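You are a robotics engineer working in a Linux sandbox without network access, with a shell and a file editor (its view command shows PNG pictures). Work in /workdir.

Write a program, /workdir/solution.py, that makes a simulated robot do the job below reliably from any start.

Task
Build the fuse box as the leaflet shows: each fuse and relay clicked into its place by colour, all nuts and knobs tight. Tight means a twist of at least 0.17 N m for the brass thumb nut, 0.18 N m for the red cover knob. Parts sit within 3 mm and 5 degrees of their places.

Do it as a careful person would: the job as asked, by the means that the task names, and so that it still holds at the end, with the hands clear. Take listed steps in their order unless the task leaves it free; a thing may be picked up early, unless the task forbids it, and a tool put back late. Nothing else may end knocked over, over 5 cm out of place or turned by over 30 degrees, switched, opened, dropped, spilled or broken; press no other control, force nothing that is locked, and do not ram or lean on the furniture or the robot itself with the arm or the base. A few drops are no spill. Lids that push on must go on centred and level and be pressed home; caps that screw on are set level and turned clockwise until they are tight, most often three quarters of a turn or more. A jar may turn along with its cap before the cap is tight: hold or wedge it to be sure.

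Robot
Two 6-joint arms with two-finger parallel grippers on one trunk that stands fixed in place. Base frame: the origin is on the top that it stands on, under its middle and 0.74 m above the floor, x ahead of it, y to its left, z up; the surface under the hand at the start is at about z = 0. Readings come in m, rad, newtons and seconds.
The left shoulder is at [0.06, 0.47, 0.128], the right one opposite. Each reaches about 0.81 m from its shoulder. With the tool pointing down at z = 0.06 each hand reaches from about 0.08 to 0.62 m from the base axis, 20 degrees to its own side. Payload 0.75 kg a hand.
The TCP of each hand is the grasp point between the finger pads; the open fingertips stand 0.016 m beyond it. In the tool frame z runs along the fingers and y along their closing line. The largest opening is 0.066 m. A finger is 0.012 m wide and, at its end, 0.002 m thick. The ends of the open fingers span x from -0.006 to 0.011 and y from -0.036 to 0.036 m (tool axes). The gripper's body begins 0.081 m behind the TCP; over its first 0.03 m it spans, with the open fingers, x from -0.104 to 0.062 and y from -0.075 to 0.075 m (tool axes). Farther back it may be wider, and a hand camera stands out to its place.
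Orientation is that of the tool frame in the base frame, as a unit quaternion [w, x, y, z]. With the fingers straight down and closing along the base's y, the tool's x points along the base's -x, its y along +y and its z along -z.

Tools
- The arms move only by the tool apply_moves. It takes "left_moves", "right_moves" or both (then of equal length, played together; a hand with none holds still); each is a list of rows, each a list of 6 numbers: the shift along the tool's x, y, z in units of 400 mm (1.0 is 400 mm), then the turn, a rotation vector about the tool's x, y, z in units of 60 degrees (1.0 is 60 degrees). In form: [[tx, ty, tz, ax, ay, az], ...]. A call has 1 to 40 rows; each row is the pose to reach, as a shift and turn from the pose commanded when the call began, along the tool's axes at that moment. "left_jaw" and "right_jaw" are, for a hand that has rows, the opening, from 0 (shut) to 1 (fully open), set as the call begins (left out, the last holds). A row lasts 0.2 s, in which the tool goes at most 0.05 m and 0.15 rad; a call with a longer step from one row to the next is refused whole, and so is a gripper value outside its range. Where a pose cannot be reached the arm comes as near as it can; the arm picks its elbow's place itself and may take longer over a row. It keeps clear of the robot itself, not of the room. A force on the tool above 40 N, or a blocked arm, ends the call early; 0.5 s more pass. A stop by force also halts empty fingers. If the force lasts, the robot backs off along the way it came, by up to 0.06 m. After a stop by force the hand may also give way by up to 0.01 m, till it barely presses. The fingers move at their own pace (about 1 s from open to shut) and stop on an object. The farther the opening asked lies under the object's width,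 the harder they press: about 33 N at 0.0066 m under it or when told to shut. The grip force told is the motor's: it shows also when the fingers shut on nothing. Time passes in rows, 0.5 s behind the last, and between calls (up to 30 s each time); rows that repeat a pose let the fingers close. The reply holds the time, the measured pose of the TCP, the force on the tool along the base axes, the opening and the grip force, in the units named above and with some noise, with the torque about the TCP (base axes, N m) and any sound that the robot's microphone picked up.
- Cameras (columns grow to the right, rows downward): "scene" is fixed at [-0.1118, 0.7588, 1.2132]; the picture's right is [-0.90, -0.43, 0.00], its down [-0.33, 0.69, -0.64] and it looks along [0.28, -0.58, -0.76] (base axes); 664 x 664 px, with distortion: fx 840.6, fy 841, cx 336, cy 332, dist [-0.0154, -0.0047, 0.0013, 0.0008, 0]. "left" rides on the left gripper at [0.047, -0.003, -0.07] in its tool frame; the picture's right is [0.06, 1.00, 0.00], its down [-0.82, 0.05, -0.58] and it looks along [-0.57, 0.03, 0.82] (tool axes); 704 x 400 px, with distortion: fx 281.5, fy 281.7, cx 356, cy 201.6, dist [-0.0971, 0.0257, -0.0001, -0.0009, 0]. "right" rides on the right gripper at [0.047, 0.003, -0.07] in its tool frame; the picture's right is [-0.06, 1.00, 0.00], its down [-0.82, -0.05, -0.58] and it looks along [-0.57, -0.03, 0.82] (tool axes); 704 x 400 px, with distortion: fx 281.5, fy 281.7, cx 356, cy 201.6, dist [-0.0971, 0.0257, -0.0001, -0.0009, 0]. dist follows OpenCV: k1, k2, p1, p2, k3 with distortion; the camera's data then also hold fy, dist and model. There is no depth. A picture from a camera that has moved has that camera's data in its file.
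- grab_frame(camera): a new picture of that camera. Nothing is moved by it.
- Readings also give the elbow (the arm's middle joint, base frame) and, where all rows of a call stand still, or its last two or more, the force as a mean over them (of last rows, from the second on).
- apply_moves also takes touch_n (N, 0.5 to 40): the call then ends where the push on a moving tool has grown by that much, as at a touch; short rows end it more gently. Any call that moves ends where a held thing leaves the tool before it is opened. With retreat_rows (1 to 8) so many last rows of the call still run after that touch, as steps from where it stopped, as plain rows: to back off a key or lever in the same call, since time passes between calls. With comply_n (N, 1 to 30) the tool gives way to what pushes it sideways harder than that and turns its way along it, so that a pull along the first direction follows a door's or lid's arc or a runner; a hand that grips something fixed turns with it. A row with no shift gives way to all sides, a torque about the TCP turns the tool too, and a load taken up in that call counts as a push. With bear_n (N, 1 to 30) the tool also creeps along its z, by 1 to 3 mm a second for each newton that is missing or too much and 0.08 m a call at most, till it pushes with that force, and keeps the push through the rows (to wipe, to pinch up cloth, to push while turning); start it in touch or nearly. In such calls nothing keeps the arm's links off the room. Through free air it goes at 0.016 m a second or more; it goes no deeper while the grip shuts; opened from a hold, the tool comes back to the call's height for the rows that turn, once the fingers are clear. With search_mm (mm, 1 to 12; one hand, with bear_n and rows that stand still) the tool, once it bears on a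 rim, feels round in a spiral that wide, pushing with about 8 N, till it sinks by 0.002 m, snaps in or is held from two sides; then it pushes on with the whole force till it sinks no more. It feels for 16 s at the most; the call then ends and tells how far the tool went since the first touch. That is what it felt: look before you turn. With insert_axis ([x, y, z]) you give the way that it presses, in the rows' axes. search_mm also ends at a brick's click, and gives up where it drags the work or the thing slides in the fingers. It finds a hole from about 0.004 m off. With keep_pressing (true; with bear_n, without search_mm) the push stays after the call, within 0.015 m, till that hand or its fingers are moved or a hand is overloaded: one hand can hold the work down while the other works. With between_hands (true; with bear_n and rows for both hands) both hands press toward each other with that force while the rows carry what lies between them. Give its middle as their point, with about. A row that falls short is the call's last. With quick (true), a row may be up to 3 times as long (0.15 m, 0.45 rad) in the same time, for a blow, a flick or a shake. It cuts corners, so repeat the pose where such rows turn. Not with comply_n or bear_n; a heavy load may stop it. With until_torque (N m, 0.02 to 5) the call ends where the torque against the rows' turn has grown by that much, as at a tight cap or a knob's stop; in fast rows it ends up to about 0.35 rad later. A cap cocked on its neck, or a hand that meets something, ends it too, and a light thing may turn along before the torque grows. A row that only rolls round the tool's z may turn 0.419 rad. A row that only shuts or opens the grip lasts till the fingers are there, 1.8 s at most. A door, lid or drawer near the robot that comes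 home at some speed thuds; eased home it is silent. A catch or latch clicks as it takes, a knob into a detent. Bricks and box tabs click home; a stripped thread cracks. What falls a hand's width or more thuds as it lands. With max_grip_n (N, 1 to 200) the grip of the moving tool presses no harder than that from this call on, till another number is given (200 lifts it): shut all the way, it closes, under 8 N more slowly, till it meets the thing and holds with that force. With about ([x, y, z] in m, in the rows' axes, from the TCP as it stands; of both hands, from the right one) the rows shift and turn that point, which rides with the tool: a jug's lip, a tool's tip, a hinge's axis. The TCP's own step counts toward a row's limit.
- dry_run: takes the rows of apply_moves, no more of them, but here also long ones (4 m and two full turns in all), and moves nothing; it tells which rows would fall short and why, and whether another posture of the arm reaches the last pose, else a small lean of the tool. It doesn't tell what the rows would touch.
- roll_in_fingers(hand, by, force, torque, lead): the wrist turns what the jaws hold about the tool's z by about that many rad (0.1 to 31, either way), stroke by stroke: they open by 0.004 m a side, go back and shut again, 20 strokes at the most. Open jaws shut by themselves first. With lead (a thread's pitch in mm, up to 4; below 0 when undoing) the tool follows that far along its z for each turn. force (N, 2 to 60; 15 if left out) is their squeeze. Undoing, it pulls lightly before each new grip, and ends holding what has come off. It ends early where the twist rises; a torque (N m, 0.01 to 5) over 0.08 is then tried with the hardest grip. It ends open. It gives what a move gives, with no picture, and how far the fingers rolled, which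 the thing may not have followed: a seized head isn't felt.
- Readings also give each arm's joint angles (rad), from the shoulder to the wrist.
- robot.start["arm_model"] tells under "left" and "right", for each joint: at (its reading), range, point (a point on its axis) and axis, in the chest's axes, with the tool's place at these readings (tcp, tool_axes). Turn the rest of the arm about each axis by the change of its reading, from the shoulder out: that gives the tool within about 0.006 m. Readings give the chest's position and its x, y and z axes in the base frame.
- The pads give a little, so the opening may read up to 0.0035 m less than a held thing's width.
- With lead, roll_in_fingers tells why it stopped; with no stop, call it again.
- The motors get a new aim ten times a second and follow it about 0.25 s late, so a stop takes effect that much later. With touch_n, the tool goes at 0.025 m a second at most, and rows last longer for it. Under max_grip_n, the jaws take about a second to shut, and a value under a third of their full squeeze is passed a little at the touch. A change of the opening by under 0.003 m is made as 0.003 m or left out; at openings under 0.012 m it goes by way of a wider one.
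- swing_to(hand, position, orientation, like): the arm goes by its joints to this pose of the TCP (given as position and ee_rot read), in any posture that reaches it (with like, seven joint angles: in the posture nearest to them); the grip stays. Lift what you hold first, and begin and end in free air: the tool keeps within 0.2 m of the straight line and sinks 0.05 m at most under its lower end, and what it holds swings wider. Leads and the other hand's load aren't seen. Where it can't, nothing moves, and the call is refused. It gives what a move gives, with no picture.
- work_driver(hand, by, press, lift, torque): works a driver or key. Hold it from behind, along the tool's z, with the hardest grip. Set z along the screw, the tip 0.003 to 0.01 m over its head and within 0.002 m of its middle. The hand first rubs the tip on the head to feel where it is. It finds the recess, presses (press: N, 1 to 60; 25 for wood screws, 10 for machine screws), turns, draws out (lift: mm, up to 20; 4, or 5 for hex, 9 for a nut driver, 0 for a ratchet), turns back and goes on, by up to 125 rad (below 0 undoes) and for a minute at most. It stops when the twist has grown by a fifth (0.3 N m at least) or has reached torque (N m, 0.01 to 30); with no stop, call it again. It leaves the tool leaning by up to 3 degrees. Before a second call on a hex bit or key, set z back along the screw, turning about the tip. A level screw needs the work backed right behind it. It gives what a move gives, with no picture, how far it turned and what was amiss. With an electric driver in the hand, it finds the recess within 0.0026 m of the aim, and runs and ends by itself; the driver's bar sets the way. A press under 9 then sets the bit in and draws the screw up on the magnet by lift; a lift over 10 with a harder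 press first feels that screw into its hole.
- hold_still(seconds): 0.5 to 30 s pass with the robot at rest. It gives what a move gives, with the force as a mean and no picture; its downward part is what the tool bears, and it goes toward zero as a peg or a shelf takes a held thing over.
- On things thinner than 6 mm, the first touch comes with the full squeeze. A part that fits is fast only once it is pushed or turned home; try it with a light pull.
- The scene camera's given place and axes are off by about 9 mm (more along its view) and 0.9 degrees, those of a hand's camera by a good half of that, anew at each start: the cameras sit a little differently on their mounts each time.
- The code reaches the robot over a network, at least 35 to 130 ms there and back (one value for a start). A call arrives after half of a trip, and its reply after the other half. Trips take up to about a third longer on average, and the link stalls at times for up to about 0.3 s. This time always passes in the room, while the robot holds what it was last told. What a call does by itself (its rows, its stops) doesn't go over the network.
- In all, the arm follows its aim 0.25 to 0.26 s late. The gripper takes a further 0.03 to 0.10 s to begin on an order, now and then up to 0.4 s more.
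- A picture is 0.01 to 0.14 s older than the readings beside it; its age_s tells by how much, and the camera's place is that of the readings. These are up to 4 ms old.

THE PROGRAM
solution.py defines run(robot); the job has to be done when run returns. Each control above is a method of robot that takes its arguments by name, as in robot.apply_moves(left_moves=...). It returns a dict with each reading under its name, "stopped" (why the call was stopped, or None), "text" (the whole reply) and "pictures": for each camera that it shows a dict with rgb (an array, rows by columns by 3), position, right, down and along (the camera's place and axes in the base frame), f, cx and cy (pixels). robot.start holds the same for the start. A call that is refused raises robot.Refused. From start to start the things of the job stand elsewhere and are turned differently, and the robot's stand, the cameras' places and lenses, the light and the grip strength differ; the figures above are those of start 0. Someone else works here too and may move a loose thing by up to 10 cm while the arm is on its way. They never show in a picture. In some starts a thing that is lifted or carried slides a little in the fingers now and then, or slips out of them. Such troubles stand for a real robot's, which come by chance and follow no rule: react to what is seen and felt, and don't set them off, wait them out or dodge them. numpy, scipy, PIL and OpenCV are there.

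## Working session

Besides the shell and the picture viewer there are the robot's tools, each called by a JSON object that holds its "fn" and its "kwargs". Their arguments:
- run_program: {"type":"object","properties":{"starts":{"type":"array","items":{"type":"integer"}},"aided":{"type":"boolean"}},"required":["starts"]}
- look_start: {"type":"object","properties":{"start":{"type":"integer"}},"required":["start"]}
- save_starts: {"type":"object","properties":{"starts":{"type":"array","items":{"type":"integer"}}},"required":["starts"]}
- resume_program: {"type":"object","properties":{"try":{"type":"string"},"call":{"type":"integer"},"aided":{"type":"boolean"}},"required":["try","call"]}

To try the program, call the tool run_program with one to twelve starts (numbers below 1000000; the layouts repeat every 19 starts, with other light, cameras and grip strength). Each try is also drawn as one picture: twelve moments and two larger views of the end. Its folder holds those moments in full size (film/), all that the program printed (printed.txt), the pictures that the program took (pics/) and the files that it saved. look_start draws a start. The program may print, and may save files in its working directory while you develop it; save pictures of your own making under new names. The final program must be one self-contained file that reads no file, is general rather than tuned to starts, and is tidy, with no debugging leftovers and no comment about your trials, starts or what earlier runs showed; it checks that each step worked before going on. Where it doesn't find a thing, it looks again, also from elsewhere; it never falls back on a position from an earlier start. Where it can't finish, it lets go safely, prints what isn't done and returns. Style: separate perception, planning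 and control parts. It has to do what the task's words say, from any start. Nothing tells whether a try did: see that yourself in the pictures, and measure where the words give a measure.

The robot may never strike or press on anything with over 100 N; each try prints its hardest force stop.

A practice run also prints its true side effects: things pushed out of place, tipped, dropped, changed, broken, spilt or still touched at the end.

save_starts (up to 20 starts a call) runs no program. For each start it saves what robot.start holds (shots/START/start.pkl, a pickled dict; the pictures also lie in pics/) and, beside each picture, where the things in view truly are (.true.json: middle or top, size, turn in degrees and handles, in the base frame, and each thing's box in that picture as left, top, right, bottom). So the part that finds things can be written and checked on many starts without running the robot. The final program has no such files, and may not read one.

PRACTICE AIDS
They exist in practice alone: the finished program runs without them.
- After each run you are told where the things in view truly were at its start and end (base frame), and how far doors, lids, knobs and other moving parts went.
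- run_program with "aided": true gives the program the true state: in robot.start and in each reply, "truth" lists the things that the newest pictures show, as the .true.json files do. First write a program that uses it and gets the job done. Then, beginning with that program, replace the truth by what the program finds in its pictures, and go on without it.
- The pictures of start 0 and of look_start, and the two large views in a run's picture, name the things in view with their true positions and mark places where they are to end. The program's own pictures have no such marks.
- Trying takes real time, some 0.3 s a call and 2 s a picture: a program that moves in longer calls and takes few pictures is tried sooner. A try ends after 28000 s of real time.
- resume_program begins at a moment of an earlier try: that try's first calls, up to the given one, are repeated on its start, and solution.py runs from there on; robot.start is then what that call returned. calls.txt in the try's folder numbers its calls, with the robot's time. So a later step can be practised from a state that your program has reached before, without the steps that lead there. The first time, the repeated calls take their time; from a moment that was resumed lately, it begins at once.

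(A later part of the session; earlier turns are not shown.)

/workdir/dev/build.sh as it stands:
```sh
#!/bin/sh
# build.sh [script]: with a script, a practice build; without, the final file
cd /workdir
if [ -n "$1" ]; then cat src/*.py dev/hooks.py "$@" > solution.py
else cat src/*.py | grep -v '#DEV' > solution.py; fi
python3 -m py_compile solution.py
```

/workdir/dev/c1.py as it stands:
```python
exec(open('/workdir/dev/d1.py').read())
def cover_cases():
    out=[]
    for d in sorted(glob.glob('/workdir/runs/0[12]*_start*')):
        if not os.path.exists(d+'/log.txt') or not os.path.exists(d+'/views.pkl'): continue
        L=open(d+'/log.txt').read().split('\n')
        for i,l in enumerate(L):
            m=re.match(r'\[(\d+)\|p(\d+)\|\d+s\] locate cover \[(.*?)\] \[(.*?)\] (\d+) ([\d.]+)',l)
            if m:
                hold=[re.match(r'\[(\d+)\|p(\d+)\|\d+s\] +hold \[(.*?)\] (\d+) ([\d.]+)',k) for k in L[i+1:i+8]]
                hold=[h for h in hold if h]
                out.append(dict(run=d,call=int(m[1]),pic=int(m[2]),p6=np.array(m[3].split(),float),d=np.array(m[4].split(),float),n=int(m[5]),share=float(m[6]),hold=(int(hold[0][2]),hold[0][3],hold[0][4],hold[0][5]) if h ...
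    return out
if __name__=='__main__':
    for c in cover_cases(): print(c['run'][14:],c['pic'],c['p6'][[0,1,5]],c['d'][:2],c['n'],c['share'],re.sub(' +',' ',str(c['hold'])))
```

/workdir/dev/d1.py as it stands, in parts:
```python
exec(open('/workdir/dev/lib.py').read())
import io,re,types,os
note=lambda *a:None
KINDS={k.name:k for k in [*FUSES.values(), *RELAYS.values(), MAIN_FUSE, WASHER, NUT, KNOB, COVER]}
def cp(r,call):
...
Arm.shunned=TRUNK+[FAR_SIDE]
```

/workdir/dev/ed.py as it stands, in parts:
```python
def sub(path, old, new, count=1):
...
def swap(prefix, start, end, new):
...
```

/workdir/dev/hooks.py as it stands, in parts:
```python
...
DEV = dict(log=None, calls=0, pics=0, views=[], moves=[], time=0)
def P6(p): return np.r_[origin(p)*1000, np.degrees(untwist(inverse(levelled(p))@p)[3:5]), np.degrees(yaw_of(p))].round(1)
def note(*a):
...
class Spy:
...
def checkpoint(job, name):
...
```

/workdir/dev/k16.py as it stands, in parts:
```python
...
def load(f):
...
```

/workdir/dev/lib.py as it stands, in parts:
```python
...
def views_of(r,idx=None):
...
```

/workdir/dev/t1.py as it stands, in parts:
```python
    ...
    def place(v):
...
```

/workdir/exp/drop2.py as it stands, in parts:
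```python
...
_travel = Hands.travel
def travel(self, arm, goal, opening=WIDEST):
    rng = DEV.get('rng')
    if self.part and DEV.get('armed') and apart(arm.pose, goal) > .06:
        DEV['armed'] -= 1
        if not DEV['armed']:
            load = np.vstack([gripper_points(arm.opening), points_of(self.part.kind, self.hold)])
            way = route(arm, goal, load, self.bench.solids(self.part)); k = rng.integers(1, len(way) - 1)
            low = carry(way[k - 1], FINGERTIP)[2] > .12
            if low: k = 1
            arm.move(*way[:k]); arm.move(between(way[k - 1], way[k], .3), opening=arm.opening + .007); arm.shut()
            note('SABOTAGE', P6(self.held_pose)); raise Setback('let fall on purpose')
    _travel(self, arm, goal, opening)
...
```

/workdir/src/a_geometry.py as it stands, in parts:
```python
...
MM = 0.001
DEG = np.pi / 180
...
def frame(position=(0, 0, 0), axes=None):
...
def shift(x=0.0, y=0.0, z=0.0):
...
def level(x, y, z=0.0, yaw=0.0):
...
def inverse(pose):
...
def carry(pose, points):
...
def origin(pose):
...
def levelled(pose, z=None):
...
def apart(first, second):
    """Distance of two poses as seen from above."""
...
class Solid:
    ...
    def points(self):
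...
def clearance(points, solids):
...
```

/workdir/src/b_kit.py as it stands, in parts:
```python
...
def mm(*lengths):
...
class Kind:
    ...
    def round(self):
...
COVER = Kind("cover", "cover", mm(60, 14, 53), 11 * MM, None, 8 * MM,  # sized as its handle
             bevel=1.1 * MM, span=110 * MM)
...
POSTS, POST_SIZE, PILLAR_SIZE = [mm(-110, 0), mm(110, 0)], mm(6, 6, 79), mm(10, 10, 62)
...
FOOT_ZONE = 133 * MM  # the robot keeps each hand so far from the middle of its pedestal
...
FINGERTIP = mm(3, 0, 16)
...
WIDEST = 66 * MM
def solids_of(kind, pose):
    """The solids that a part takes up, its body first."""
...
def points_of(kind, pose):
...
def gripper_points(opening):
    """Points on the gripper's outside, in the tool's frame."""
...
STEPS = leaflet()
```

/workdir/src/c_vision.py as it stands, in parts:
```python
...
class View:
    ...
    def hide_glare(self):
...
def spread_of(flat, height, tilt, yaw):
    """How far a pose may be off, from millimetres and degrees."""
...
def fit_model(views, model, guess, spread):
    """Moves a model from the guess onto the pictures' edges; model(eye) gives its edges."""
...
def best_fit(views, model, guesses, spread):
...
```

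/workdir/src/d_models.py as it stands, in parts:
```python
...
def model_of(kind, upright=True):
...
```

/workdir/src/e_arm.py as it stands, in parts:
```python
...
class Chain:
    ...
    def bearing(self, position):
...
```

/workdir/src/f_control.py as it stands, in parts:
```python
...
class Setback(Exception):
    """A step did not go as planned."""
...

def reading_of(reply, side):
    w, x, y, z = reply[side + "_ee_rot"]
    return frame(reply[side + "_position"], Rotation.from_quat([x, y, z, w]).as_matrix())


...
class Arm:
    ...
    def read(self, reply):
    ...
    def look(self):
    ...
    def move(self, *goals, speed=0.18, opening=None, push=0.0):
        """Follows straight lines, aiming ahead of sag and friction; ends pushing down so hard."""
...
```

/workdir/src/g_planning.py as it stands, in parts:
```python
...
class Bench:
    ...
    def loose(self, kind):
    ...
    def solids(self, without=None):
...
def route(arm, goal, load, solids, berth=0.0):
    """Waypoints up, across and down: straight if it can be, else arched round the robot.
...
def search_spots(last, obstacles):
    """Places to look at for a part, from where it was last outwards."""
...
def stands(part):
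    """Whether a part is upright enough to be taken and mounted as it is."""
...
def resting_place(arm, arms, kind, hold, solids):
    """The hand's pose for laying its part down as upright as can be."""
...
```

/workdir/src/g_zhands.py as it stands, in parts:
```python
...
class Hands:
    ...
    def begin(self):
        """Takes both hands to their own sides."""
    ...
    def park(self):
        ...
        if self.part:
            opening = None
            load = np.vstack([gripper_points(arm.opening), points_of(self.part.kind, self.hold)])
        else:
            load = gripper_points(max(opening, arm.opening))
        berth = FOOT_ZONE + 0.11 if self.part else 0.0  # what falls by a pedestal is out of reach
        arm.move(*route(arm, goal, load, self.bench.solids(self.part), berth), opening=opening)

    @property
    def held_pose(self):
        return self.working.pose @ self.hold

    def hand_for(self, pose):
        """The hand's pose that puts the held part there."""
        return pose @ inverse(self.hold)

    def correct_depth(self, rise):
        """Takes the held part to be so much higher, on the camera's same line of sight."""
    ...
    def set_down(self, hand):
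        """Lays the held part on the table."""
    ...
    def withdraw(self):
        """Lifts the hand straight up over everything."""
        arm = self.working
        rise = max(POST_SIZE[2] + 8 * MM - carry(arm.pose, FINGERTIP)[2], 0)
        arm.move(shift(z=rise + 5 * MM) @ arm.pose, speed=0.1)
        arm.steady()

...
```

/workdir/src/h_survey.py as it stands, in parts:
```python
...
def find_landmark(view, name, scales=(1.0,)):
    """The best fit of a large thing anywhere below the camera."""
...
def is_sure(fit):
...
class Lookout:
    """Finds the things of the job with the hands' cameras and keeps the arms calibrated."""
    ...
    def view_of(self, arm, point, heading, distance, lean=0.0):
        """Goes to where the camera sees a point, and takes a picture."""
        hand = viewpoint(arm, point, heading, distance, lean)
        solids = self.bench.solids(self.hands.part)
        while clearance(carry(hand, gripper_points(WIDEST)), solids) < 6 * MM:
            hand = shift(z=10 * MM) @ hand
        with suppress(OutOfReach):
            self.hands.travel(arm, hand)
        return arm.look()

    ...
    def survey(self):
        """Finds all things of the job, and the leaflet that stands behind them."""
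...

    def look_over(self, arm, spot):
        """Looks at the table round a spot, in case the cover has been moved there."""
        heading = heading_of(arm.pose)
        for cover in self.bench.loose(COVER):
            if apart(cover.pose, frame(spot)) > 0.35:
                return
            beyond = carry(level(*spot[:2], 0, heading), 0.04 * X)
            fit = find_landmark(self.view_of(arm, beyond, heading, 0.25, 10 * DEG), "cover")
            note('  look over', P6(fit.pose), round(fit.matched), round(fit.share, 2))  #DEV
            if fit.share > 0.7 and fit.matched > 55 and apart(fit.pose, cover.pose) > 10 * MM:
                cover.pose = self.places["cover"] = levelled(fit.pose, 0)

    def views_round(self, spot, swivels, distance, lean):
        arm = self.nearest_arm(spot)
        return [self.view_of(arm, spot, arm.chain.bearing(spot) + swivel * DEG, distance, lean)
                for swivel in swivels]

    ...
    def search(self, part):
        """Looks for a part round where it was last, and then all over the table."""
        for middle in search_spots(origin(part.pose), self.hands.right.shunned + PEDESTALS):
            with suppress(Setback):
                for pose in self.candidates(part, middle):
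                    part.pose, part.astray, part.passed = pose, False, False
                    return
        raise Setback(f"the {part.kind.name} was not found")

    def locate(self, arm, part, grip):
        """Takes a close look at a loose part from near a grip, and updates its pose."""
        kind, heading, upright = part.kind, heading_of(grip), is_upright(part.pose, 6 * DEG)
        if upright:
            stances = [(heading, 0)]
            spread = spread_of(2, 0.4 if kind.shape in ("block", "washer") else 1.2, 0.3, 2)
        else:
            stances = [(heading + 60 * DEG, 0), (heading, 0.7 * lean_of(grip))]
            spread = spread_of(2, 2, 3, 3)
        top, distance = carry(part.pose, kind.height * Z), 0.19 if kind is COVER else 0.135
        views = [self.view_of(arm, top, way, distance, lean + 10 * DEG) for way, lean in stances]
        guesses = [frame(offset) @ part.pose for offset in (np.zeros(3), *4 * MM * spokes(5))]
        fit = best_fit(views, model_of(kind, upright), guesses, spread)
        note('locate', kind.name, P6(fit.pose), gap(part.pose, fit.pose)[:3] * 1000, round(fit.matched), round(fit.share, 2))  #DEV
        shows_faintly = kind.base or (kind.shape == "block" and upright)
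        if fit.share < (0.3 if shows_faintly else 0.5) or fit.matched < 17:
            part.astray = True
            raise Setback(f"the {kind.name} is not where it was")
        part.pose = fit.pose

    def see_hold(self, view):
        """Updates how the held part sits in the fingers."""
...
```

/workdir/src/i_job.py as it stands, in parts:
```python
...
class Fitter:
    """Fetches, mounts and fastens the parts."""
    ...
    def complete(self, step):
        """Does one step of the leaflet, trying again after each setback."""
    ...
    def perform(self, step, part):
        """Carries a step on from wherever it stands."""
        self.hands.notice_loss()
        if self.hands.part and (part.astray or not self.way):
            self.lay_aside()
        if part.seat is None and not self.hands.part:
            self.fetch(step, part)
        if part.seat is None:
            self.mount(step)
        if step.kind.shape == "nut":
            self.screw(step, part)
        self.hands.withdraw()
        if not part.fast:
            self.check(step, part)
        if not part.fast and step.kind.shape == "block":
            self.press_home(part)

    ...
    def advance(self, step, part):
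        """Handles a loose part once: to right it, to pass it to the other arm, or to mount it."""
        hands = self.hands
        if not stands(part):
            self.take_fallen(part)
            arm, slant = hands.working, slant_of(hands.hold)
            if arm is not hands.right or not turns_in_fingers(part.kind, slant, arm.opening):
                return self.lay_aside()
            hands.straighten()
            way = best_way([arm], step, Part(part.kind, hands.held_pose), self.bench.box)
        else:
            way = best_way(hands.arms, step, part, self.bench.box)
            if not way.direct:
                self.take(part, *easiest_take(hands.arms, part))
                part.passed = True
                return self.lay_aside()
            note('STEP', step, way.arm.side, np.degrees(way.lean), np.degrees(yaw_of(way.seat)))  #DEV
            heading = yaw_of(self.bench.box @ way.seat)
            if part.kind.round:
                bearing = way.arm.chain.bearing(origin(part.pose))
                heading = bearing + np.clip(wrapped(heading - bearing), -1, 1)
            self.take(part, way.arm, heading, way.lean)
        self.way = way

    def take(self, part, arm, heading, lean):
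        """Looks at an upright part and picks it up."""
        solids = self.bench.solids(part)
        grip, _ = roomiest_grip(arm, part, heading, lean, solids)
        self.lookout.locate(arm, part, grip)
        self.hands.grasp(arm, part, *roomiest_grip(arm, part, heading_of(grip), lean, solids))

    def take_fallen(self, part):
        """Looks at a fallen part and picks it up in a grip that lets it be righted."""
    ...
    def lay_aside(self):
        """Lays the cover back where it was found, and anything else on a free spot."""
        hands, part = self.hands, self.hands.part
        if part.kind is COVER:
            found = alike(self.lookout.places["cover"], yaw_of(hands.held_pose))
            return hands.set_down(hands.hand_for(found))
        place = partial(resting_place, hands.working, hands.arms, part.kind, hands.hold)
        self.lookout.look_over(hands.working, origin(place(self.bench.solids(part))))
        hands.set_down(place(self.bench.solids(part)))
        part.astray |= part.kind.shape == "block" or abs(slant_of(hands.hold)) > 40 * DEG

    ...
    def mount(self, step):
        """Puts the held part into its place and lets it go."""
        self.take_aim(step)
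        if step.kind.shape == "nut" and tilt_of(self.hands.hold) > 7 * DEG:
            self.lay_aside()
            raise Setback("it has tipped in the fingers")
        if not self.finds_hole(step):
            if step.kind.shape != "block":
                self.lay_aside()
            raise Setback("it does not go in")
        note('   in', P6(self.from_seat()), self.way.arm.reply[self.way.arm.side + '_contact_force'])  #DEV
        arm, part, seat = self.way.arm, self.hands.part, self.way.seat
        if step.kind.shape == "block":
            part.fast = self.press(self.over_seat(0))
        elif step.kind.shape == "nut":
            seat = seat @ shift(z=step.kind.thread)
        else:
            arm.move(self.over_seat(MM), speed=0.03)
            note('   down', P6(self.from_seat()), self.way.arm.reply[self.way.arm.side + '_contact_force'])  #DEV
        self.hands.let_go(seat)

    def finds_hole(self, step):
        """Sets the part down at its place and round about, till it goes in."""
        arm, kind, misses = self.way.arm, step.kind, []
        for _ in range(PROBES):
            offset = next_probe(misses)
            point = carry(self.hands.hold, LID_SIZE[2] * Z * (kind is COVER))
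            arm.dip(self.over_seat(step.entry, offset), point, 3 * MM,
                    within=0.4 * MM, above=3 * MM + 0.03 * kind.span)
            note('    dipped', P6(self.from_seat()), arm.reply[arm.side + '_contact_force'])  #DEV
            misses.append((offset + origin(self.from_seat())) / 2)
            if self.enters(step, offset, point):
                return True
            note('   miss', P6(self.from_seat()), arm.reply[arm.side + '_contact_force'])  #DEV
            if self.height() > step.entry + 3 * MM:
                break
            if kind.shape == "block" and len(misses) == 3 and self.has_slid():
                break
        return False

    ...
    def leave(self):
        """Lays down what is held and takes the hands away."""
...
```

```bash
cd /workdir/dev; cat > c2.py <<'EOF'
exec(open('/workdir/dev/c1.py').read().split("if __name__")[0])
cases=[c for c in cover_cases() if c['run'][14:17]>='021']
for c in cases[int(sys.argv[1])::2]:
    v,=views_of(c['run'],[c['pic']])
    pose=level(c['p6'][0]*MM,c['p6'][1]*MM,0,c['p6'][5]*DEG); spread=spread_of(2,1.2,0.3,2)
    t=time.time()
    fits=[fit_model([v],model_of(COVER),pose@shift(x),spread) for x in np.arange(-0.1,0.1,0.008)+0.003]
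    t=time.time()-t
    xs=np.array([(inverse(pose)@f.pose)[0,3]*1000 for f in fits]); sc=np.array([f.score for f in fits]); b=sc.argmax()
    o=np.where(abs(xs-xs[b])>3,sc,0).argmax()
    print(c['run'][14:],'best %.1f %.0f %.2f'%(xs[b],sc[b],fits[b].share),'rival %.1f %.0f %.2f'%(xs[o],sc[o],fits[o].share),'t %.1f'%t)
EOF
(OMP_NUM_THREADS=1 python3 c2.py 0 > /tmp/c0.txt &  OMP_NUM_THREADS=1 python3 c2.py 1 > /tmp/c1.txt; wait); cat /tmp/c0.txt /tmp/c1.txt | sort
```

```text
021_start92 best -1.3 138 0.99 rival -16.9 72 0.70 t 1.2
021_start92 best 0.2 142 1.00 rival 14.9 85 0.77 t 1.0
021_start94 best -0.0 104 0.88 rival -25.0 46 0.58 t 1.2
021_start94 best -0.1 92 0.83 rival 15.4 46 0.58 t 1.1
021_start94 best 0.5 93 0.85 rival 14.7 41 0.56 t 1.1
021_start95 best -0.0 138 1.00 rival 14.5 76 0.73 t 1.1
021_start95 best -0.8 136 1.00 rival 15.0 75 0.74 t 1.0
021_start96 best -0.3 143 1.00 rival -16.7 77 0.72 t 1.1
021_start96 best 0.5 144 1.00 rival -2.9 126 0.94 t 1.1
021_start97 best -0.1 112 0.87 rival 15.1 61 0.65 t 1.2
021_start97 best 0.0 116 0.89 rival -18.0 57 0.64 t 1.2
022_start100 best 0.1 137 0.99 rival 14.8 83 0.78 t 1.1
022_start102 best 0.3 143 0.99 rival -19.0 78 0.75 t 1.2
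022_start103 best -0.6 143 1.00 rival -16.8 75 0.71 t 1.1
022_start104 best -0.2 139 0.97 rival -16.9 76 0.73 t 1.3
022_start105 best 0.3 141 0.97 rival 14.6 78 0.71 t 1.1
022_start107 best 0.2 137 0.97 rival 14.6 79 0.73 t 1.2
022_start115 best -0.3 139 1.00 rival 14.9 82 0.77 t 1.0
022_start116 best -0.3 143 0.97 rival -16.6 77 0.73 t 1.2
022_start116 best 0.4 130 0.96 rival -8.7 71 0.71 t 1.0
022_start120 best -0.8 124 0.97 rival 15.0 52 0.63 t 1.0
022_start125 best 0.5 132 0.98 rival 4.0 93 0.82 t 1.0
022_start98 best -0.5 139 1.00 rival 15.0 72 0.72 t 1.0
022_start99 best 0.5 147 1.00 rival 14.5 78 0.72 t 1.1
023_start130 best -1.3 141 1.00 rival -16.9 77 0.73 t 1.1
023_start131 best -0.5 145 0.98 rival -16.5 76 0.73 t 1.2
023_start132 best -0.6 117 0.94 rival 15.1 57 0.66 t 1.0
023_start133 best -0.7 132 0.99 rival 14.9 65 0.69 t 1.1
023_start134 best -0.5 141 1.00 rival -16.7 71 0.70 t 1.2
023_start136 best -0.6 134 0.98 rival 15.0 75 0.73 t 1.1
023_start137 best 0.0 143 0.98 rival -16.7 74 0.72 t 1.3
023_start138 best -0.4 140 0.99 rival 14.8 85 0.78 t 1.2
023_start139 best -0.2 137 1.00 rival 15.0 50 0.61 t 1.1
023_start140 best -0.0 140 0.97 rival -16.2 77 0.70 t 1.2
023_start140 best -0.1 141 0.98 rival 14.0 83 0.74 t 1.3
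023_start141 best -0.4 142 1.00 rival -16.7 74 0.71 t 1.3
024_start143 best -0.6 146 1.00 rival 14.6 77 0.74 t 1.3
024_start143 best 0.2 147 1.00 rival 14.1 74 0.70 t 1.2
024_start147 best -0.0 139 1.00 rival -16.8 71 0.70 t 1.2
024_start147 best -0.1 140 1.00 rival 11.5 81 0.75 t 1.3
024_start148 best -0.1 136 0.96 rival 14.7 78 0.74 t 1.2
024_start148 best 0.0 137 0.97 rival 14.6 79 0.74 t 1.3
024_start148 best 0.0 138 0.97 rival -16.7 72 0.71 t 1.2
028_start212 best -0.9 135 0.97 rival 15.0 74 0.72 t 1.3
028_start213 best 0.1 143 0.99 rival 14.6 80 0.73 t 1.3
028_start214 best -0.4 138 1.00 rival -19.0 72 0.71 t 1.1
028_start215 best -0.1 132 0.99 rival 15.0 66 0.70 t 1.2
028_start217 best -0.6 145 1.00 rival -14.0 85 0.75 t 1.1
028_start218 best -15.1 147 0.95 rival -1.0 78 0.72 t 1.3
028_start219 best 0.0 143 0.98 rival -17.0 76 0.73 t 1.2
028_start220 best 0.3 136 0.98 rival -8.8 91 0.79 t 1.3
028_start221 best -0.4 146 0.98 rival -17.0 73 0.71 t 1.2
028_start222 best -0.2 119 0.89 rival -19.2 58 0.64 t 1.3
028_start223 best -0.1 141 1.00 rival -16.5 81 0.74 t 1.3
```

```bash
cd /workdir/dev; cat > c3.py <<'EOF'
exec(open('/workdir/dev/c1.py').read().split("if __name__")[0])
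cases=[c for c in cover_cases() if c['run'][14:17]>='021' and c['hold']]
for c in cases[int(sys.argv[1])::2]:
    k=c['hold'][0]
    v,=views_of(c['run'],[k]); v.hide_glare()
    m=re.search(r'\|p%d\|\d+s\] +box \[(.*?)\]'%k,open(c['run']+'/log.txt').read()); b=np.array(m[1].split(),float)
    g=level(b[0]*MM,b[1]*MM,94*MM,b[5]*DEG)
    spread=np.r_[mm(0.8, 0.4, 0.8), np.array([0.5, 1.5, 0.5]) * DEG]
    near=best_fit([v],model_of(COVER),[g@shift(x,y,z) for x in mm(-3,0,3) for y in mm(-2,0,2) for z in mm(-2,2)],spread*2)
    pose=near.pose
    fits=[near]+[fit_model([v],model_of(COVER),pose@shift(x),spread*[2.5,1,2,1,1,1]) for x in mm(*range(-40,41,8))]
    xs=np.array([(inverse(pose)@f.pose)[0,3]*1000 for f in fits]); sc=np.array([f.score for f in fits]); b=sc.argmax()
    o=np.where(abs(xs-xs[b])>3,sc,0).argmax()
    print(c['run'][14:],'near %.0f %.2f'%(near.score,near.share),'best %.1f %.0f %.2f'%(xs[b],sc[b],fits[b].share),'rival %.1f %.0f %.2f'%(xs[o],sc[o],fits[o].share))
EOF
(OMP_NUM_THREADS=1 python3 c3.py 0 > /tmp/c0.txt &  OMP_NUM_THREADS=1 python3 c3.py 1 > /tmp/c1.txt; wait); cat /tmp/c0.txt /tmp/c1.txt | sort
```

```text
021_start92 near 45 0.89 best 0.0 45 0.89 rival -15.4 43 0.79
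021_start94 near 55 0.89 best 0.0 55 0.89 rival 5.4 36 0.74
021_start95 near 40 0.79 best 0.0 40 0.79 rival -7.0 28 0.69
021_start96 near 57 0.90 best 39.9 57 0.86 rival 0.0 57 0.90
021_start97 near 53 0.89 best 0.0 53 0.89 rival -5.6 34 0.70
022_start100 near 50 0.87 best -0.3 51 0.87 rival 40.1 43 0.80
022_start102 near 45 0.95 best 0.0 45 0.95 rival -40.0 33 0.82
022_start103 near 44 0.94 best -0.1 44 0.94 rival 14.3 40 0.81
022_start104 near 51 0.88 best 0.0 51 0.88 rival -32.0 38 0.75
022_start105 near 60 0.98 best 0.0 60 0.98 rival -6.6 36 0.75
022_start107 near 48 0.92 best 0.0 48 0.92 rival 7.5 33 0.75
022_start115 near 41 0.79 best 0.2 44 0.81 rival -8.0 35 0.77
022_start116 near 40 0.88 best 0.0 40 0.88 rival 15.4 37 0.76
022_start120 near 62 0.92 best 0.0 62 0.92 rival -31.5 48 0.82
022_start125 near 41 0.91 best 0.0 41 0.91 rival 32.1 29 0.74
022_start98 near 55 0.91 best 0.0 55 0.91 rival 7.1 38 0.75
022_start99 near 51 0.96 best 0.0 51 0.96 rival -7.8 36 0.79
023_start130 near 47 0.85 best 0.0 47 0.85 rival -15.8 46 0.84
023_start131 near 47 0.86 best 0.0 47 0.86 rival 12.6 38 0.83
023_start132 near 43 0.86 best 0.0 43 0.86 rival 6.1 38 0.78
023_start133 near 51 0.90 best 0.0 51 0.90 rival -7.1 33 0.71
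023_start134 near 55 0.91 best 0.0 55 0.91 rival 24.9 35 0.76
023_start136 near 43 0.82 best 0.0 43 0.82 rival -16.1 37 0.73
023_start137 near 49 0.95 best 0.0 49 0.95 rival 8.3 33 0.81
023_start138 near 59 0.95 best 0.0 59 0.95 rival -23.1 52 0.88
023_start139 near 48 0.85 best 0.0 48 0.85 rival -8.7 38 0.74
023_start140 near 51 0.94 best 0.0 51 0.94 rival -8.9 40 0.78
023_start141 near 38 0.84 best 0.0 38 0.84 rival -15.3 33 0.72
024_start143 near 53 0.92 best 0.0 53 0.92 rival 8.0 36 0.79
024_start147 near 35 0.86 best 0.0 35 0.86 rival 24.2 31 0.77
024_start148 near 36 0.95 best -0.0 37 0.95 rival -21.9 30 0.75
028_start212 near 55 0.94 best 0.0 55 0.94 rival 16.0 42 0.74
028_start213 near 55 0.98 best 0.0 55 0.98 rival 7.6 35 0.82
028_start214 near 56 0.90 best 0.0 56 0.90 rival 6.4 39 0.75
028_start215 near 55 0.95 best 0.0 55 0.95 rival -8.2 48 0.86
028_start217 near 55 0.92 best 0.0 55 0.92 rival 7.2 44 0.78
028_start218 near 34 0.75 best 17.0 35 0.81 rival 0.0 34 0.75
028_start219 near 44 0.85 best 0.0 44 0.85 rival 5.4 40 0.81
028_start220 near 54 0.93 best 0.3 55 0.94 rival -8.2 37 0.76
028_start221 near 66 1.00 best 0.0 66 1.00 rival 6.2 40 0.81
028_start222 near 72 0.99 best 0.0 72 0.99 rival 5.1 41 0.75
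028_start223 near 50 0.87 best 0.0 50 0.87 rival -21.7 38 0.72
```

```bash
cd /workdir; grep -n "SETBACK" runs/028_start216/log.txt | head -2 | cut -c1-200; n=$(grep -n "SETBACK" runs/028_start216/log.txt | head -1 | cut -d: -f1); sed -n "$((n-12)),$((n+6))p" runs/028_start216/log.txt | cut -c1-260; echo; grep -h "< apply_moves.*\(left the\|leaves\|slip\|no longer\|lost\)" runs/0{15,16,22,23,28}_start*/log.txt -H | cut -c1-200 | head -40
```

```text
172:[301|p58|678s] SETBACK part 5 (brass nut) stopped in row 7 (left hand): the held thing left the tool; the commanded pose is now the measured one
178:[547|p164|1444s] SETBACK part 5 (brass nut) the brass nut was not found
[278|p56|637s]   stroke 2.0 z 41.7 tips [-0.27  1.17  8.51] [0.09, -0.05, -0.01] 0.0213
[281|p57|640s]   box [234.2 -64.9   0.5  -0.1   0.2 -91.9] [-0.2 -0.6 -0.4] 90 0.78
[281|p57|640s]   nut [ 0.2  0.1  0.1  0.   0.  -0. ] 0.76
[283|p57|642s]     settled 1 [ 0.39 -0.24  0.46] [ 0.16  0.14  0.   -0.56  1.06 -0.6  -0.16  1.34  0.    1.17  1.13 -0.6 ]
[285|p57|645s]    < apply_moves stopped in row 4 (right hand): the torque grew by the amount asked; the commanded pose is now the measured one {}
[286|p57|645s]   tighten 0.031 True 0.0215
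[289|p57|650s] CHECKPOINT 289 part 5 (brass nut)
[293|p58|664s] locate brass nut [358.8 254.7   7.3  -0.   -0.  -69.6] [ 0.52 -0.23  0.64] 47 0.92
[293|p58|664s]   room 11.3
[296|p58|669s]     settled 0 [0.12 0.07 0.15] [ 0.    0.    0.   -0.08  0.6   0.    0.    0.    0.   -0.08 -0.6   0.  ]
[298|p58|672s]   grasp brass nut tips [-0.33  0.36  0.26] w 0.0215 30.6
[300|p58|677s]    < apply_moves stopped in row 7 (left hand): the held thing left the tool; the commanded pose is now the measured one {}
[301|p58|678s] SETBACK part 5 (brass nut) stopped in row 7 (left hand): the held thing left the tool; the commanded pose is now the measured one
[301|p58|678s] CHECKPOINT 301 setback
[302|p58|679s]    < apply_moves None {'heard': 'thud, thud'}
[307|p59|689s]   find box [235.2 -65.5   0.2   0.2   0.  -91.9] 346 0.87
[471|p131|1180s]    discovered brass nut [ 234.77 -244.07   10.26] [-0.97  0.22 -0.11] 79 0.39 5
[471|p131|1180s]    discovered brass nut [ 234.83 -243.81   27.32] [ 1.  0. -0.] 53 0.29 4
[547|p164|1444s] SETBACK part 5 (brass nut) the brass nut was not found

runs/015_start53/log.txt:[118|p34|280s]    < apply_moves stopped in row 7 (right hand): the held thing left the tool; the commanded pose is now the measured one {}
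runs/016_start60/log.txt:[149|p40|338s]    < apply_moves stopped in row 4 (left hand): the held thing left the tool; the commanded pose is now the measured one {'heard': 'thud'}
runs/016_start60/log.txt:[318|p63|683s]    < apply_moves stopped in row 12 (right hand): the held thing left the tool; the commanded pose is now the measured one {}
runs/016_start61/log.txt:[457|p77|952s]    < apply_moves stopped in row 8 (right hand): the held thing left the tool; the commanded pose is now the measured one {}
runs/016_start74/log.txt:[394|p71|825s]    < apply_moves stopped in row 8 (right hand): the held thing left the tool; the commanded pose is now the measured one {}
runs/022_start100/log.txt:[315|p58|653s]    < apply_moves stopped in row 5 (left hand): the held thing left the tool; the commanded pose is now the measured one {}
runs/023_start140/log.txt:[194|p46|450s]    < apply_moves stopped in row 9 (left hand): the held thing left the tool; the commanded pose is now the measured one {}
runs/023_start140/log.txt:[855|p146|1777s]    < apply_moves stopped in row 4 (left hand): the held thing left the tool; the commanded pose is now the measured one {}
runs/028_start212/log.txt:[124|p35|319s]    < apply_moves stopped in row 6 (right hand): the held thing left the tool; the commanded pose is now the measured one {}
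runs/028_start216/log.txt:[300|p58|677s]    < apply_moves stopped in row 7 (left hand): the held thing left the tool; the commanded pose is now the measured one {}
runs/028_start217/log.txt:[109|p34|281s]    < apply_moves stopped in row 4 (left hand): the held thing left the tool; the commanded pose is now the measured one {'heard': 'thud'}
runs/028_start222/log.txt:[194|p45|435s]    < apply_moves stopped in row 5 (left hand): the held thing left the tool; the commanded pose is now the measured one {}
runs/028_start222/log.txt:[619|p93|1210s]    < apply_moves stopped in row 5 (right hand): the held thing left the tool; the commanded pose is now the measured one {}
```

```bash
cd /workdir/dev; cat ed.py; cat > p24.py <<'EOF'
from ed import *
sub('f_', '''def reading_of(reply, side):''', '''class Lost(Exception):
    """A part is nowhere on the table, so the job cannot go on."""


def reading_of(reply, side):''')

swap('g_z', '    def travel(self', '    @property\n    def held_pose', '''    def load(self, arm, opening=WIDEST):
        """Points on a hand and on the part that it holds, in the tool's frame."""
        if not self.part:
            return gripper_points(max(opening, arm.opening))
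        return np.vstack([gripper_points(arm.opening), points_of(self.part.kind, self.hold)])

    def travel(self, arm, goal, opening=WIDEST):
        """Takes a hand to the goal above everything on the way; an empty one opens so far."""
        if self.working is not arm:
            self.park()
        self.working = arm
        berth = FOOT_ZONE + 0.11 if self.part else 0.0  # what falls by a pedestal is out of reach
        way = route(arm, goal, self.load(arm, opening), self.bench.solids(self.part), berth)
        arm.move(*way, opening=None if self.part else opening)

''')
sub('g_z', '''        """Lifts the hand straight up over everything."""
        arm = self.working
        rise = max(POST_SIZE[2] + 8 * MM - carry(arm.pose, FINGERTIP)[2], 0)
''', '''        """Lifts the hand, and the body of a part that it holds, straight up over everything."""
        arm = self.working
        body = solids_of(self.part.kind, self.hold)[0].points() if self.part else []
        rise = max(POST_SIZE[2] + 8 * MM - carry(arm.pose, [FINGERTIP, *body])[:, 2].min(), 0)
''')

sub('h_', '''        solids = self.bench.solids(self.hands.part)
        while clearance(carry(hand, gripper_points(WIDEST)), solids) < 6 * MM:
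''', '''        load, solids = self.hands.load(arm), self.bench.solids(self.hands.part)
        while clearance(carry(hand, load), solids) < 6 * MM:
''')
swap('h_', '    def look_over(self', '    def views_round', '''    def check_table(self, arm, part):
        """Looks whether the cover has been moved, before another part is laid down near it."""
        covers = [cover for cover in self.bench.loose(COVER) if cover is not part]
        for cover, swivel in product(covers, (60, 0, -60)):
            middle = origin(cover.pose)
            heading = arm.chain.bearing(middle) + swivel * DEG
            fit = find_landmark(self.view_of(arm, middle, heading, 0.29, 15 * DEG), "cover")
            note('  table', P6(fit.pose), round(apart(fit.pose, cover.pose) * 1000), round(fit.matched), round(fit.share, 2))  #DEV
            if is_sure(fit):
                cover.pose = self.places["cover"] = levelled(fit.pose, 0)
                return

''')
sub('h_', '''        """Looks for a part round where it was last, and then all over the table."""
        for middle in search_spots(''', '''        """Looks for a part round where it was last and then all over the table, twice over."""
        for middle in 2 * search_spots(''')
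sub('h_', '''        raise Setback(f"the {part.kind.name} was not found")

    def locate''', '''        raise Lost(f"the {part.kind.name} was not found")

    def locate''')
sub('h_', '''        fit = best_fit(views, model_of(kind, upright), guesses, spread)
''', '''        fit = best_fit(views, model_of(kind, upright), guesses, spread)
        if kind is COVER:  # its long sides match as well when it has been moved along them
            guesses = [fit.pose @ shift(x * MM) for x in range(-102, 103, 6)]
            fit = best_fit(views, model_of(kind), guesses, spread)
''')

sub('i_', '''        if self.hands.part and (part.astray or not self.way):
            self.lay_aside()
''', '''        if self.hands.part and (part.astray or not self.way):
            self.lookout.check_table(self.hands.working, part)
            self.lay_aside()
''')
sub('i_', '''        if not stands(part):
            self.take_fallen(part)
''', '''        if not stands(part):
            self.lookout.check_table(hands.left, part)
            self.take_fallen(part)
''')
sub('i_', '''            if not way.direct:
                self.take(part,''', '''            if not way.direct:
                self.lookout.check_table(hands.left, part)
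                self.take(part,''')
sub('i_', '''        place = partial(resting_place, hands.working, hands.arms, part.kind, hands.hold)
        self.lookout.look_over(hands.working, origin(place(self.bench.solids(part))))
        hands.set_down(place(self.bench.solids(part)))
''', '''        solids = self.bench.solids(part)
        hands.set_down(resting_place(hands.working, hands.arms, part.kind, hands.hold, solids))
''')
sub('i_', '''            if step.kind.shape != "block":
                self.lay_aside()
''', '''            if step.kind.shape != "block":
                self.back_off()
''')
sub('i_', '''    def finds_hole(self, step):''', '''    def back_off(self):
        """Lifts the part off the studs or posts, however it has tipped, and lays it aside."""
        self.hands.withdraw()
        self.lookout.see_hold(self.way.arm.look())
        self.hands.withdraw()
        self.lay_aside()

    def finds_hole(self, step):''')
EOF
python3 p24.py; cat ../exp/full.py; cat ../exp/drop2.py; cat ../exp/r1.py; cat cp.sh; sed -n '/^def carry/,/^$/p' ../src/a_geometry.py; grep -n "look_over" *.py ../exp/*.py | grep -v "^p[0-9]"
```

```text
def sub(path, old, new, count=1):
    import glob
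    path = glob.glob('/workdir/src/' + path + '*')[0] if '/' not in path else '/workdir/' + path
    s = open(path).read(); assert old in s, (path, old); open(path, 'w').write(s.replace(old, new, count))

def swap(prefix, start, end, new):
    import glob
    path = glob.glob('/workdir/src/' + prefix + '*')[0]
    s = open(path).read(); a = s.index(start); b = s.index(end, a + 1) if end else len(s)
    open(path, 'w').write(s[:a] + new + s[b:])
def run(robot):
    robot = Spy(robot); F = Fitter(robot); done = 0
    try:
        F.hands.begin(); F.lookout.survey()
        for step in STEPS:
            checkpoint(F, str(step)); F.complete(step); done += 1
    except F.troubles as e: note('STOPPED', e)
    except Exception: note('CRASH', traceback.format_exc()); print('CRASH')
    F.leave(); note('END'); print('done', done, 'time', round(DEV['time']))

ATTEMPTS = 6
import builtins
print = lambda *a, **k: builtins.print(*a, **k) if k else None
_travel = Hands.travel
def travel(self, arm, goal, opening=WIDEST):
    rng = DEV.get('rng')
    if self.part and DEV.get('armed') and apart(arm.pose, goal) > .06:
        DEV['armed'] -= 1
        if not DEV['armed']:
            load = np.vstack([gripper_points(arm.opening), points_of(self.part.kind, self.hold)])
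            way = route(arm, goal, load, self.bench.solids(self.part)); k = rng.integers(1, len(way) - 1)
            low = carry(way[k - 1], FINGERTIP)[2] > .12
            if low: k = 1
            arm.move(*way[:k]); arm.move(between(way[k - 1], way[k], .3), opening=arm.opening + .007); arm.shut()
            note('SABOTAGE', P6(self.held_pose)); raise Setback('let fall on purpose')
    _travel(self, arm, goal, opening)
Hands.travel = travel
def run(robot):
    robot = Spy(robot); F = Fitter(robot); out = []
    rng = DEV['rng'] = np.random.default_rng(int(np.asarray(robot.start['pictures']['scene']['rgb']).sum()) % 100000)
    F.hands.begin(); F.lookout.survey()
    numbers = PLANS[rng.integers(len(PLANS))]
    for number in numbers:
        step = STEPS[number - 1]; DEV['armed'] = 1; t = DEV['time']
        try: checkpoint(F, str(step)); F.complete(step); out.append(f'{number}:{DEV["time"] - t:.0f}s'); note('DONE', step)
        except Exception as e:
            out.append(f'{number}:FAIL'); note('FAILED', step, e if isinstance(e, F.troubles) else traceback.format_exc())
            with suppress(*F.troubles):
                if F.hands.part: F.hands.let_go()
                F.hands.withdraw()
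            if step.kind is COVER: break
    F.leave(); builtins.print(*out)
PLANS = [(1, 2, 4, 6, 10, 11), (1, 7, 9, 12, 13), (3, 5, 14, 18, 19)]
ATTEMPTS = 3
def run(robot):
    robot = Spy(robot); F = restore(robot, CP, CP_CALL)
    for arm in F.hands.arms: arm.__dict__.setdefault('shunned', TRUNK + [FAR_SIDE])
    for p in F.bench.parts: p.draws = []
    F.recover()
    try: F.complete(STEPS[NUMBER - 1]); print('done')
    except F.troubles as e: print(e)
    F.leave()
NUMBER = 4
#!/bin/sh
# cp.sh run call script : build a script that resumes from a checkpoint (CP, CP_CALL)
cd /workdir; echo "CP='$(base64 -w0 runs/$1/cp_$2.pkl)'; CP_CALL=$2" > tmp/cp.py; dev/build.sh tmp/cp.py $3
def carry(pose, points):
    return np.asarray(points) @ pose[:3, :3].T + pose[:3, 3]
```

```bash
cd /workdir/dev; cat > p25.py <<'EOF'
from ed import *
sub('h_', '''            fit = best_fit(views, model_of(kind), guesses, spread)
''', '''            rough = best_fit(views, model_of(kind), guesses, spread)
            fit = fit_model(views, model_of(kind), rough.pose, spread)
''')
EOF
python3 p25.py; cat > ../exp/cov.py <<'EOF'
import builtins
print = lambda *a, **k: builtins.print(*a, **k) if k else None
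_locate = Lookout.locate
def locate(self, arm, part, grip):
    _locate(self, arm, part, grip)
    if part.kind is COVER and DEV['offsets']:
        x = DEV['offsets'].pop(); part.pose = part.pose @ shift(x * MM); note('SABOTAGE', x)
Lookout.locate = locate
def run(robot):
    robot = Spy(robot); F = Fitter(robot); out = []
    rng = np.random.default_rng(int(np.asarray(robot.start['pictures']['scene']['rgb']).sum()) % 100000)
    DEV['offsets'] = [int(rng.choice([-1, 1]) * rng.choice([5, 8, 12, 15, 18, 22])) for _ in range(2)]; out.append(str(DEV['offsets']))
    F.hands.begin(); F.lookout.survey()
    for number in (1, 2, 6, 18):
        step = STEPS[number - 1]; t = DEV['time']
        try: checkpoint(F, str(step)); F.complete(step); out.append(f'{number}:{DEV["time"] - t:.0f}s'); note('DONE', step)
        except Exception as e:
            out.append(f'{number}:FAIL'); note('FAILED', step, e if isinstance(e, F.troubles) else traceback.format_exc()); break
    F.leave(); builtins.print(*out)
EOF
cd ..; dev/build.sh; python3 dev/lint.py; cd dev; cat mock.py | head -70; OMP_NUM_THREADS=1 timeout 500 python3 mock.py 1 2 2>&1 | tail -8
```

```text
unused globals ['run']
unused methods ['run']
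unused attrs set()
shadow hides side
shadow points side
shadow gripper_points side
shadow leaflet colour
shadow tinted hue
shadow likeness colour
shadow bevelled_box size
shadow __init__ side
shadow peaks side
shadow genexpr side
shadow propose size
shadow finger_edges side
shadow hide_fingers side
shadow slab_edges size
shadow socket_marks size
shadow propose_box mark
shadow pin_edges size
shadow model index
shadow propose_plate size
shadow margin side
shadow sort_by_colour index
shadow propose_parts index
shadow fits_any_way_up side
shadow __init__ index
shadow reading_of side
shadow __init__ side
shadow move index
shadow side_grips side
shadow hang_ups side
shadow find_landmark size
shadow find_camera index
shadow seek side
shadow circle_round side
unused local box_model {'eye'}
lines 2826 {100: 0, 105: 0, 110: 0, 115: 0, 120: 0}
no doc ['__init__', '__init__', 'model', '__init__', '__init__']
# kinematic dry run of the job logic: perfect vision, no physics
exec(open('/workdir/dev/lib.py').read())
import traceback
note=keep=moved=nudged=checkpoint=lambda *a:None
class Mock:
    class Refused(Exception): pass
    def __init__(s,n):
        s.start=start_of(n); s.t=0; s.calls=0; s.pics=0; s.kind=None; s.turned=0; s.warn=set()
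        s.a={h:Arm(s,h) for h in('left','right')}; s.cmd={h:a.reading for h,a in s.a.items()}; s.q={h:a.joints for h,a in s.a.items()}; s.w={h:.066 for h in s.a}
    def reply(s,h,**k):
        c=s.a[h].chain; q=s.q[h]+c.lag(s.q[h])[0]; P=c.forward(q)[0]; x,y,z,w=Rotation.from_matrix(P[:3,:3]).as_quat(); a=np.zeros(7); a[c.used]=q; s.calls+=1
        return {h+'_position':origin(P),h+'_ee_rot':[w,x,y,z],h+'_joint angles':a,h+'_width':s.w[h],h+'_contact_force':0,h+'_moment':0,h+'_grip_force':0,'stopped':None,'text':'',**k}
    def swing_to(s,hand,position,orientation,like):
        w,x,y,z=orientation; s.cmd[hand]=frame(position,Rotation.from_quat([x,y,z,w]).as_matrix()); c=s.a[hand].chain; s.q[hand]=c.solve(s.cmd[hand],np.array(like)[c.used]); s.t+=1; return s.reply(hand)
    def grab_frame(s,camera): s.pics+=1; return s.start
    def apply_moves(s,**k):
        h='left' if 'left_moves' in k else 'right'; c=s.a[h].chain; last=P0=s.cmd[h]; assert len(k[h+'_moves'])<=40
        F=s.F; w=s.w[h]
        if h+'_jaw' in k: s.w[h]=k[h+'_jaw']*.066 or s.kind.size[1]-.001
        for i,r in enumerate(k[h+'_moves']):
            P=P0@twist(np.array(r)*ROW_UNITS); assert steps_for(last,P,.05,.419 if not np.any(r[:5]) else .15)<=1; last=P; s.q[h]=c.solve(P,s.q[h])
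            if (s.q[h]<c.limits[:,0]).any() or (s.q[h]>c.limits[:,1]).any(): s.warn.add(f'limit {h} {np.argmax((s.q[h]<c.limits[:,0])|(s.q[h]>c.limits[:,1]))+1} {s.step}')
            if s.q[h][4]<.2: s.warn.add(f'wrist {h} {s.step}')
            if np.linalg.norm(carry(P,gripper_points(w+np.clip(s.w[h]-w,-.013*i,.013*i)))-c.shoulder*[1,1,0],axis=1).min()<.128: s.warn.add(f'foot {h} {s.step} {[f.name for f in traceback.extract_stack()[3:-3]][-4:]}')
            if s.kind and i%2==0:
                o=w+np.clip(s.w[h]-w,-.013*i,.013*i); pts=gripper_points(o); pts=pts[pts[:,2]<.012]
                d=clearance(carry(c.forward(s.q[h]+c.lag(s.q[h])[0])[0],pts),F.bench.solids(s.part))
                if d<-.001 and not s.pushing:
                    W=carry(c.forward(s.q[h]+c.lag(s.q[h])[0])[0],pts); so=min(F.bench.solids(s.part),key=lambda o:o.distance(W).min()); j=so.distance(W).argmin()
                    s.warn.add(f'hit {h} {s.step} {[f.name for f in traceback.extract_stack()[3:-3]][-4:]} {(so.size*1000).round()} z{pts[j,2]*1000:.0f} {d*1000:.0f}')
        s.t+=.2*len(k[h+'_moves'])+.6; x={}; s.cmd[h]=last
        if 'until_torque' in k:
            s.turned+=r[5]*ROW_UNITS[5]
            if s.turned>4: x['stopped']='torque'
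        r=s.reply(h,heard='snap' if s.pushing else None,**x)
        if x: s.cmd[h]=reading_of(r,h)
        return r
fit_model=lambda views,model,guess,spread:(model(np.array([.1,.1,.2])),Fit(guess,200,1.,np.eye(6)*1e-8))[1]
refine=lambda views,model,pose,guess,spread:Fit(guess,200,1.,np.eye(6)*1e-8)
find_mount=lambda views,told:told
calibrate=lambda S:{s.thing:TRUE[s.thing] for s in S}; calibrate.last=np.zeros(2)
find_landmark=lambda view,name,scales=1:Fit(TRUE[name],200,1.,np.eye(6)*1e-8)
sort_by_colour=lambda v,p,k:list(k)
find_leaflet=lambda v:level(.44,-.22,0,0)
Lookout.discover=lambda s,views,kind,middle,astray=None:TRUE[kind]
_mv=Arm.move
def mv(s,*g,**k): s.robot.pushing=k.get('push',0)>10; _mv(s,*g,**k); s.robot.pushing=False if not k.get('push') else s.robot.pushing
Arm.move=mv
_tr=Arm.track
def tr(s,goals,speed):
    try: return _tr(s,goals,speed)
    except Setback:
        print([f.name for f in traceback.extract_stack()[1:]],s.side,s.joints,P6(s.pose),[(P6(g),round(s.chain.ease(g),2)) for g in goals]); raise
Arm.track=tr; ATTEMPTS=1
_sc=Fitter.screw
def sc(s,step,part): part.seat=s.way.seat@shift(z=.002); return _sc(s,step,part)
Fitter.screw=sc
for n in map(int,sys.argv[1:]):
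    T={t['name']:t for t in truth(n)}; L=lambda t,z=0:level(*t['centre'][:2],z,np.radians(t['yaw']))
    off=round((np.mean([t['centre'][1] for t in truth(n) if 'blade' in t['name']])+.45)/.05)*.05; tray=level(.38,.16+off,0,-np.pi/2)
    TRUE={'box':L(T['fuse box body'])@shift(y=-.034),'cover':L(T['clear cover']),'rack':level(.26,-.45+off,0,-np.pi/2),'tray':tray,MAIN_FUSE:[L(T['main fuse'],.006)@turn(Z,np.pi/2)],
          WASHER:[tray@frame(p) for p in PEGS],NUT:[tray@shift(-.015,0,.006),tray@shift(-.065,.022,.006)],KNOB:[tray@shift(-.075,-.025,.006),tray@shift(-.107,.02,.006)]}
    r=Mock(n); r.step='survey'; F=r.F=Fitter(r); t0=time.time(); ways=[]
    try:
        F.hands.begin(); F.lookout.survey(); ts=[round(r.t)]
        for st in STEPS:
            r.kind=st.kind; r.turned=0; r.step=str(st); r.part=F.bench.loose(st.kind)[0]; F.complete(st); ts.append(round(r.t)); ways.append(F.way.arm.side[0]+(str(round(-F.way.lean/DEG)) if F.way.lean else ''))
        F.leave()
    except Exception: traceback.print_exc()
    print(n,' '.join(ways),'t',ts[0],np.diff(ts)[[0,1,3,5,10,-3,-2,-1]] if len(ts)>20 else ts,round(r.t),'calls',r.calls,'pics',r.pics,'cpu',round(time.time()-t0),sorted(r.warn),flush=True)
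1 r r r r r r r r r r r r r r r r r l16 l r t 112 [61 71 98 33 32 73 65 92] 1154 calls 534 pics 101 cpu 52 []
2 r r r r r r r r r r r r r r r r r l16 l r t 112 [63 71 98 33 32 68 64 91] 1147 calls 535 pics 101 cpu 50 []
```

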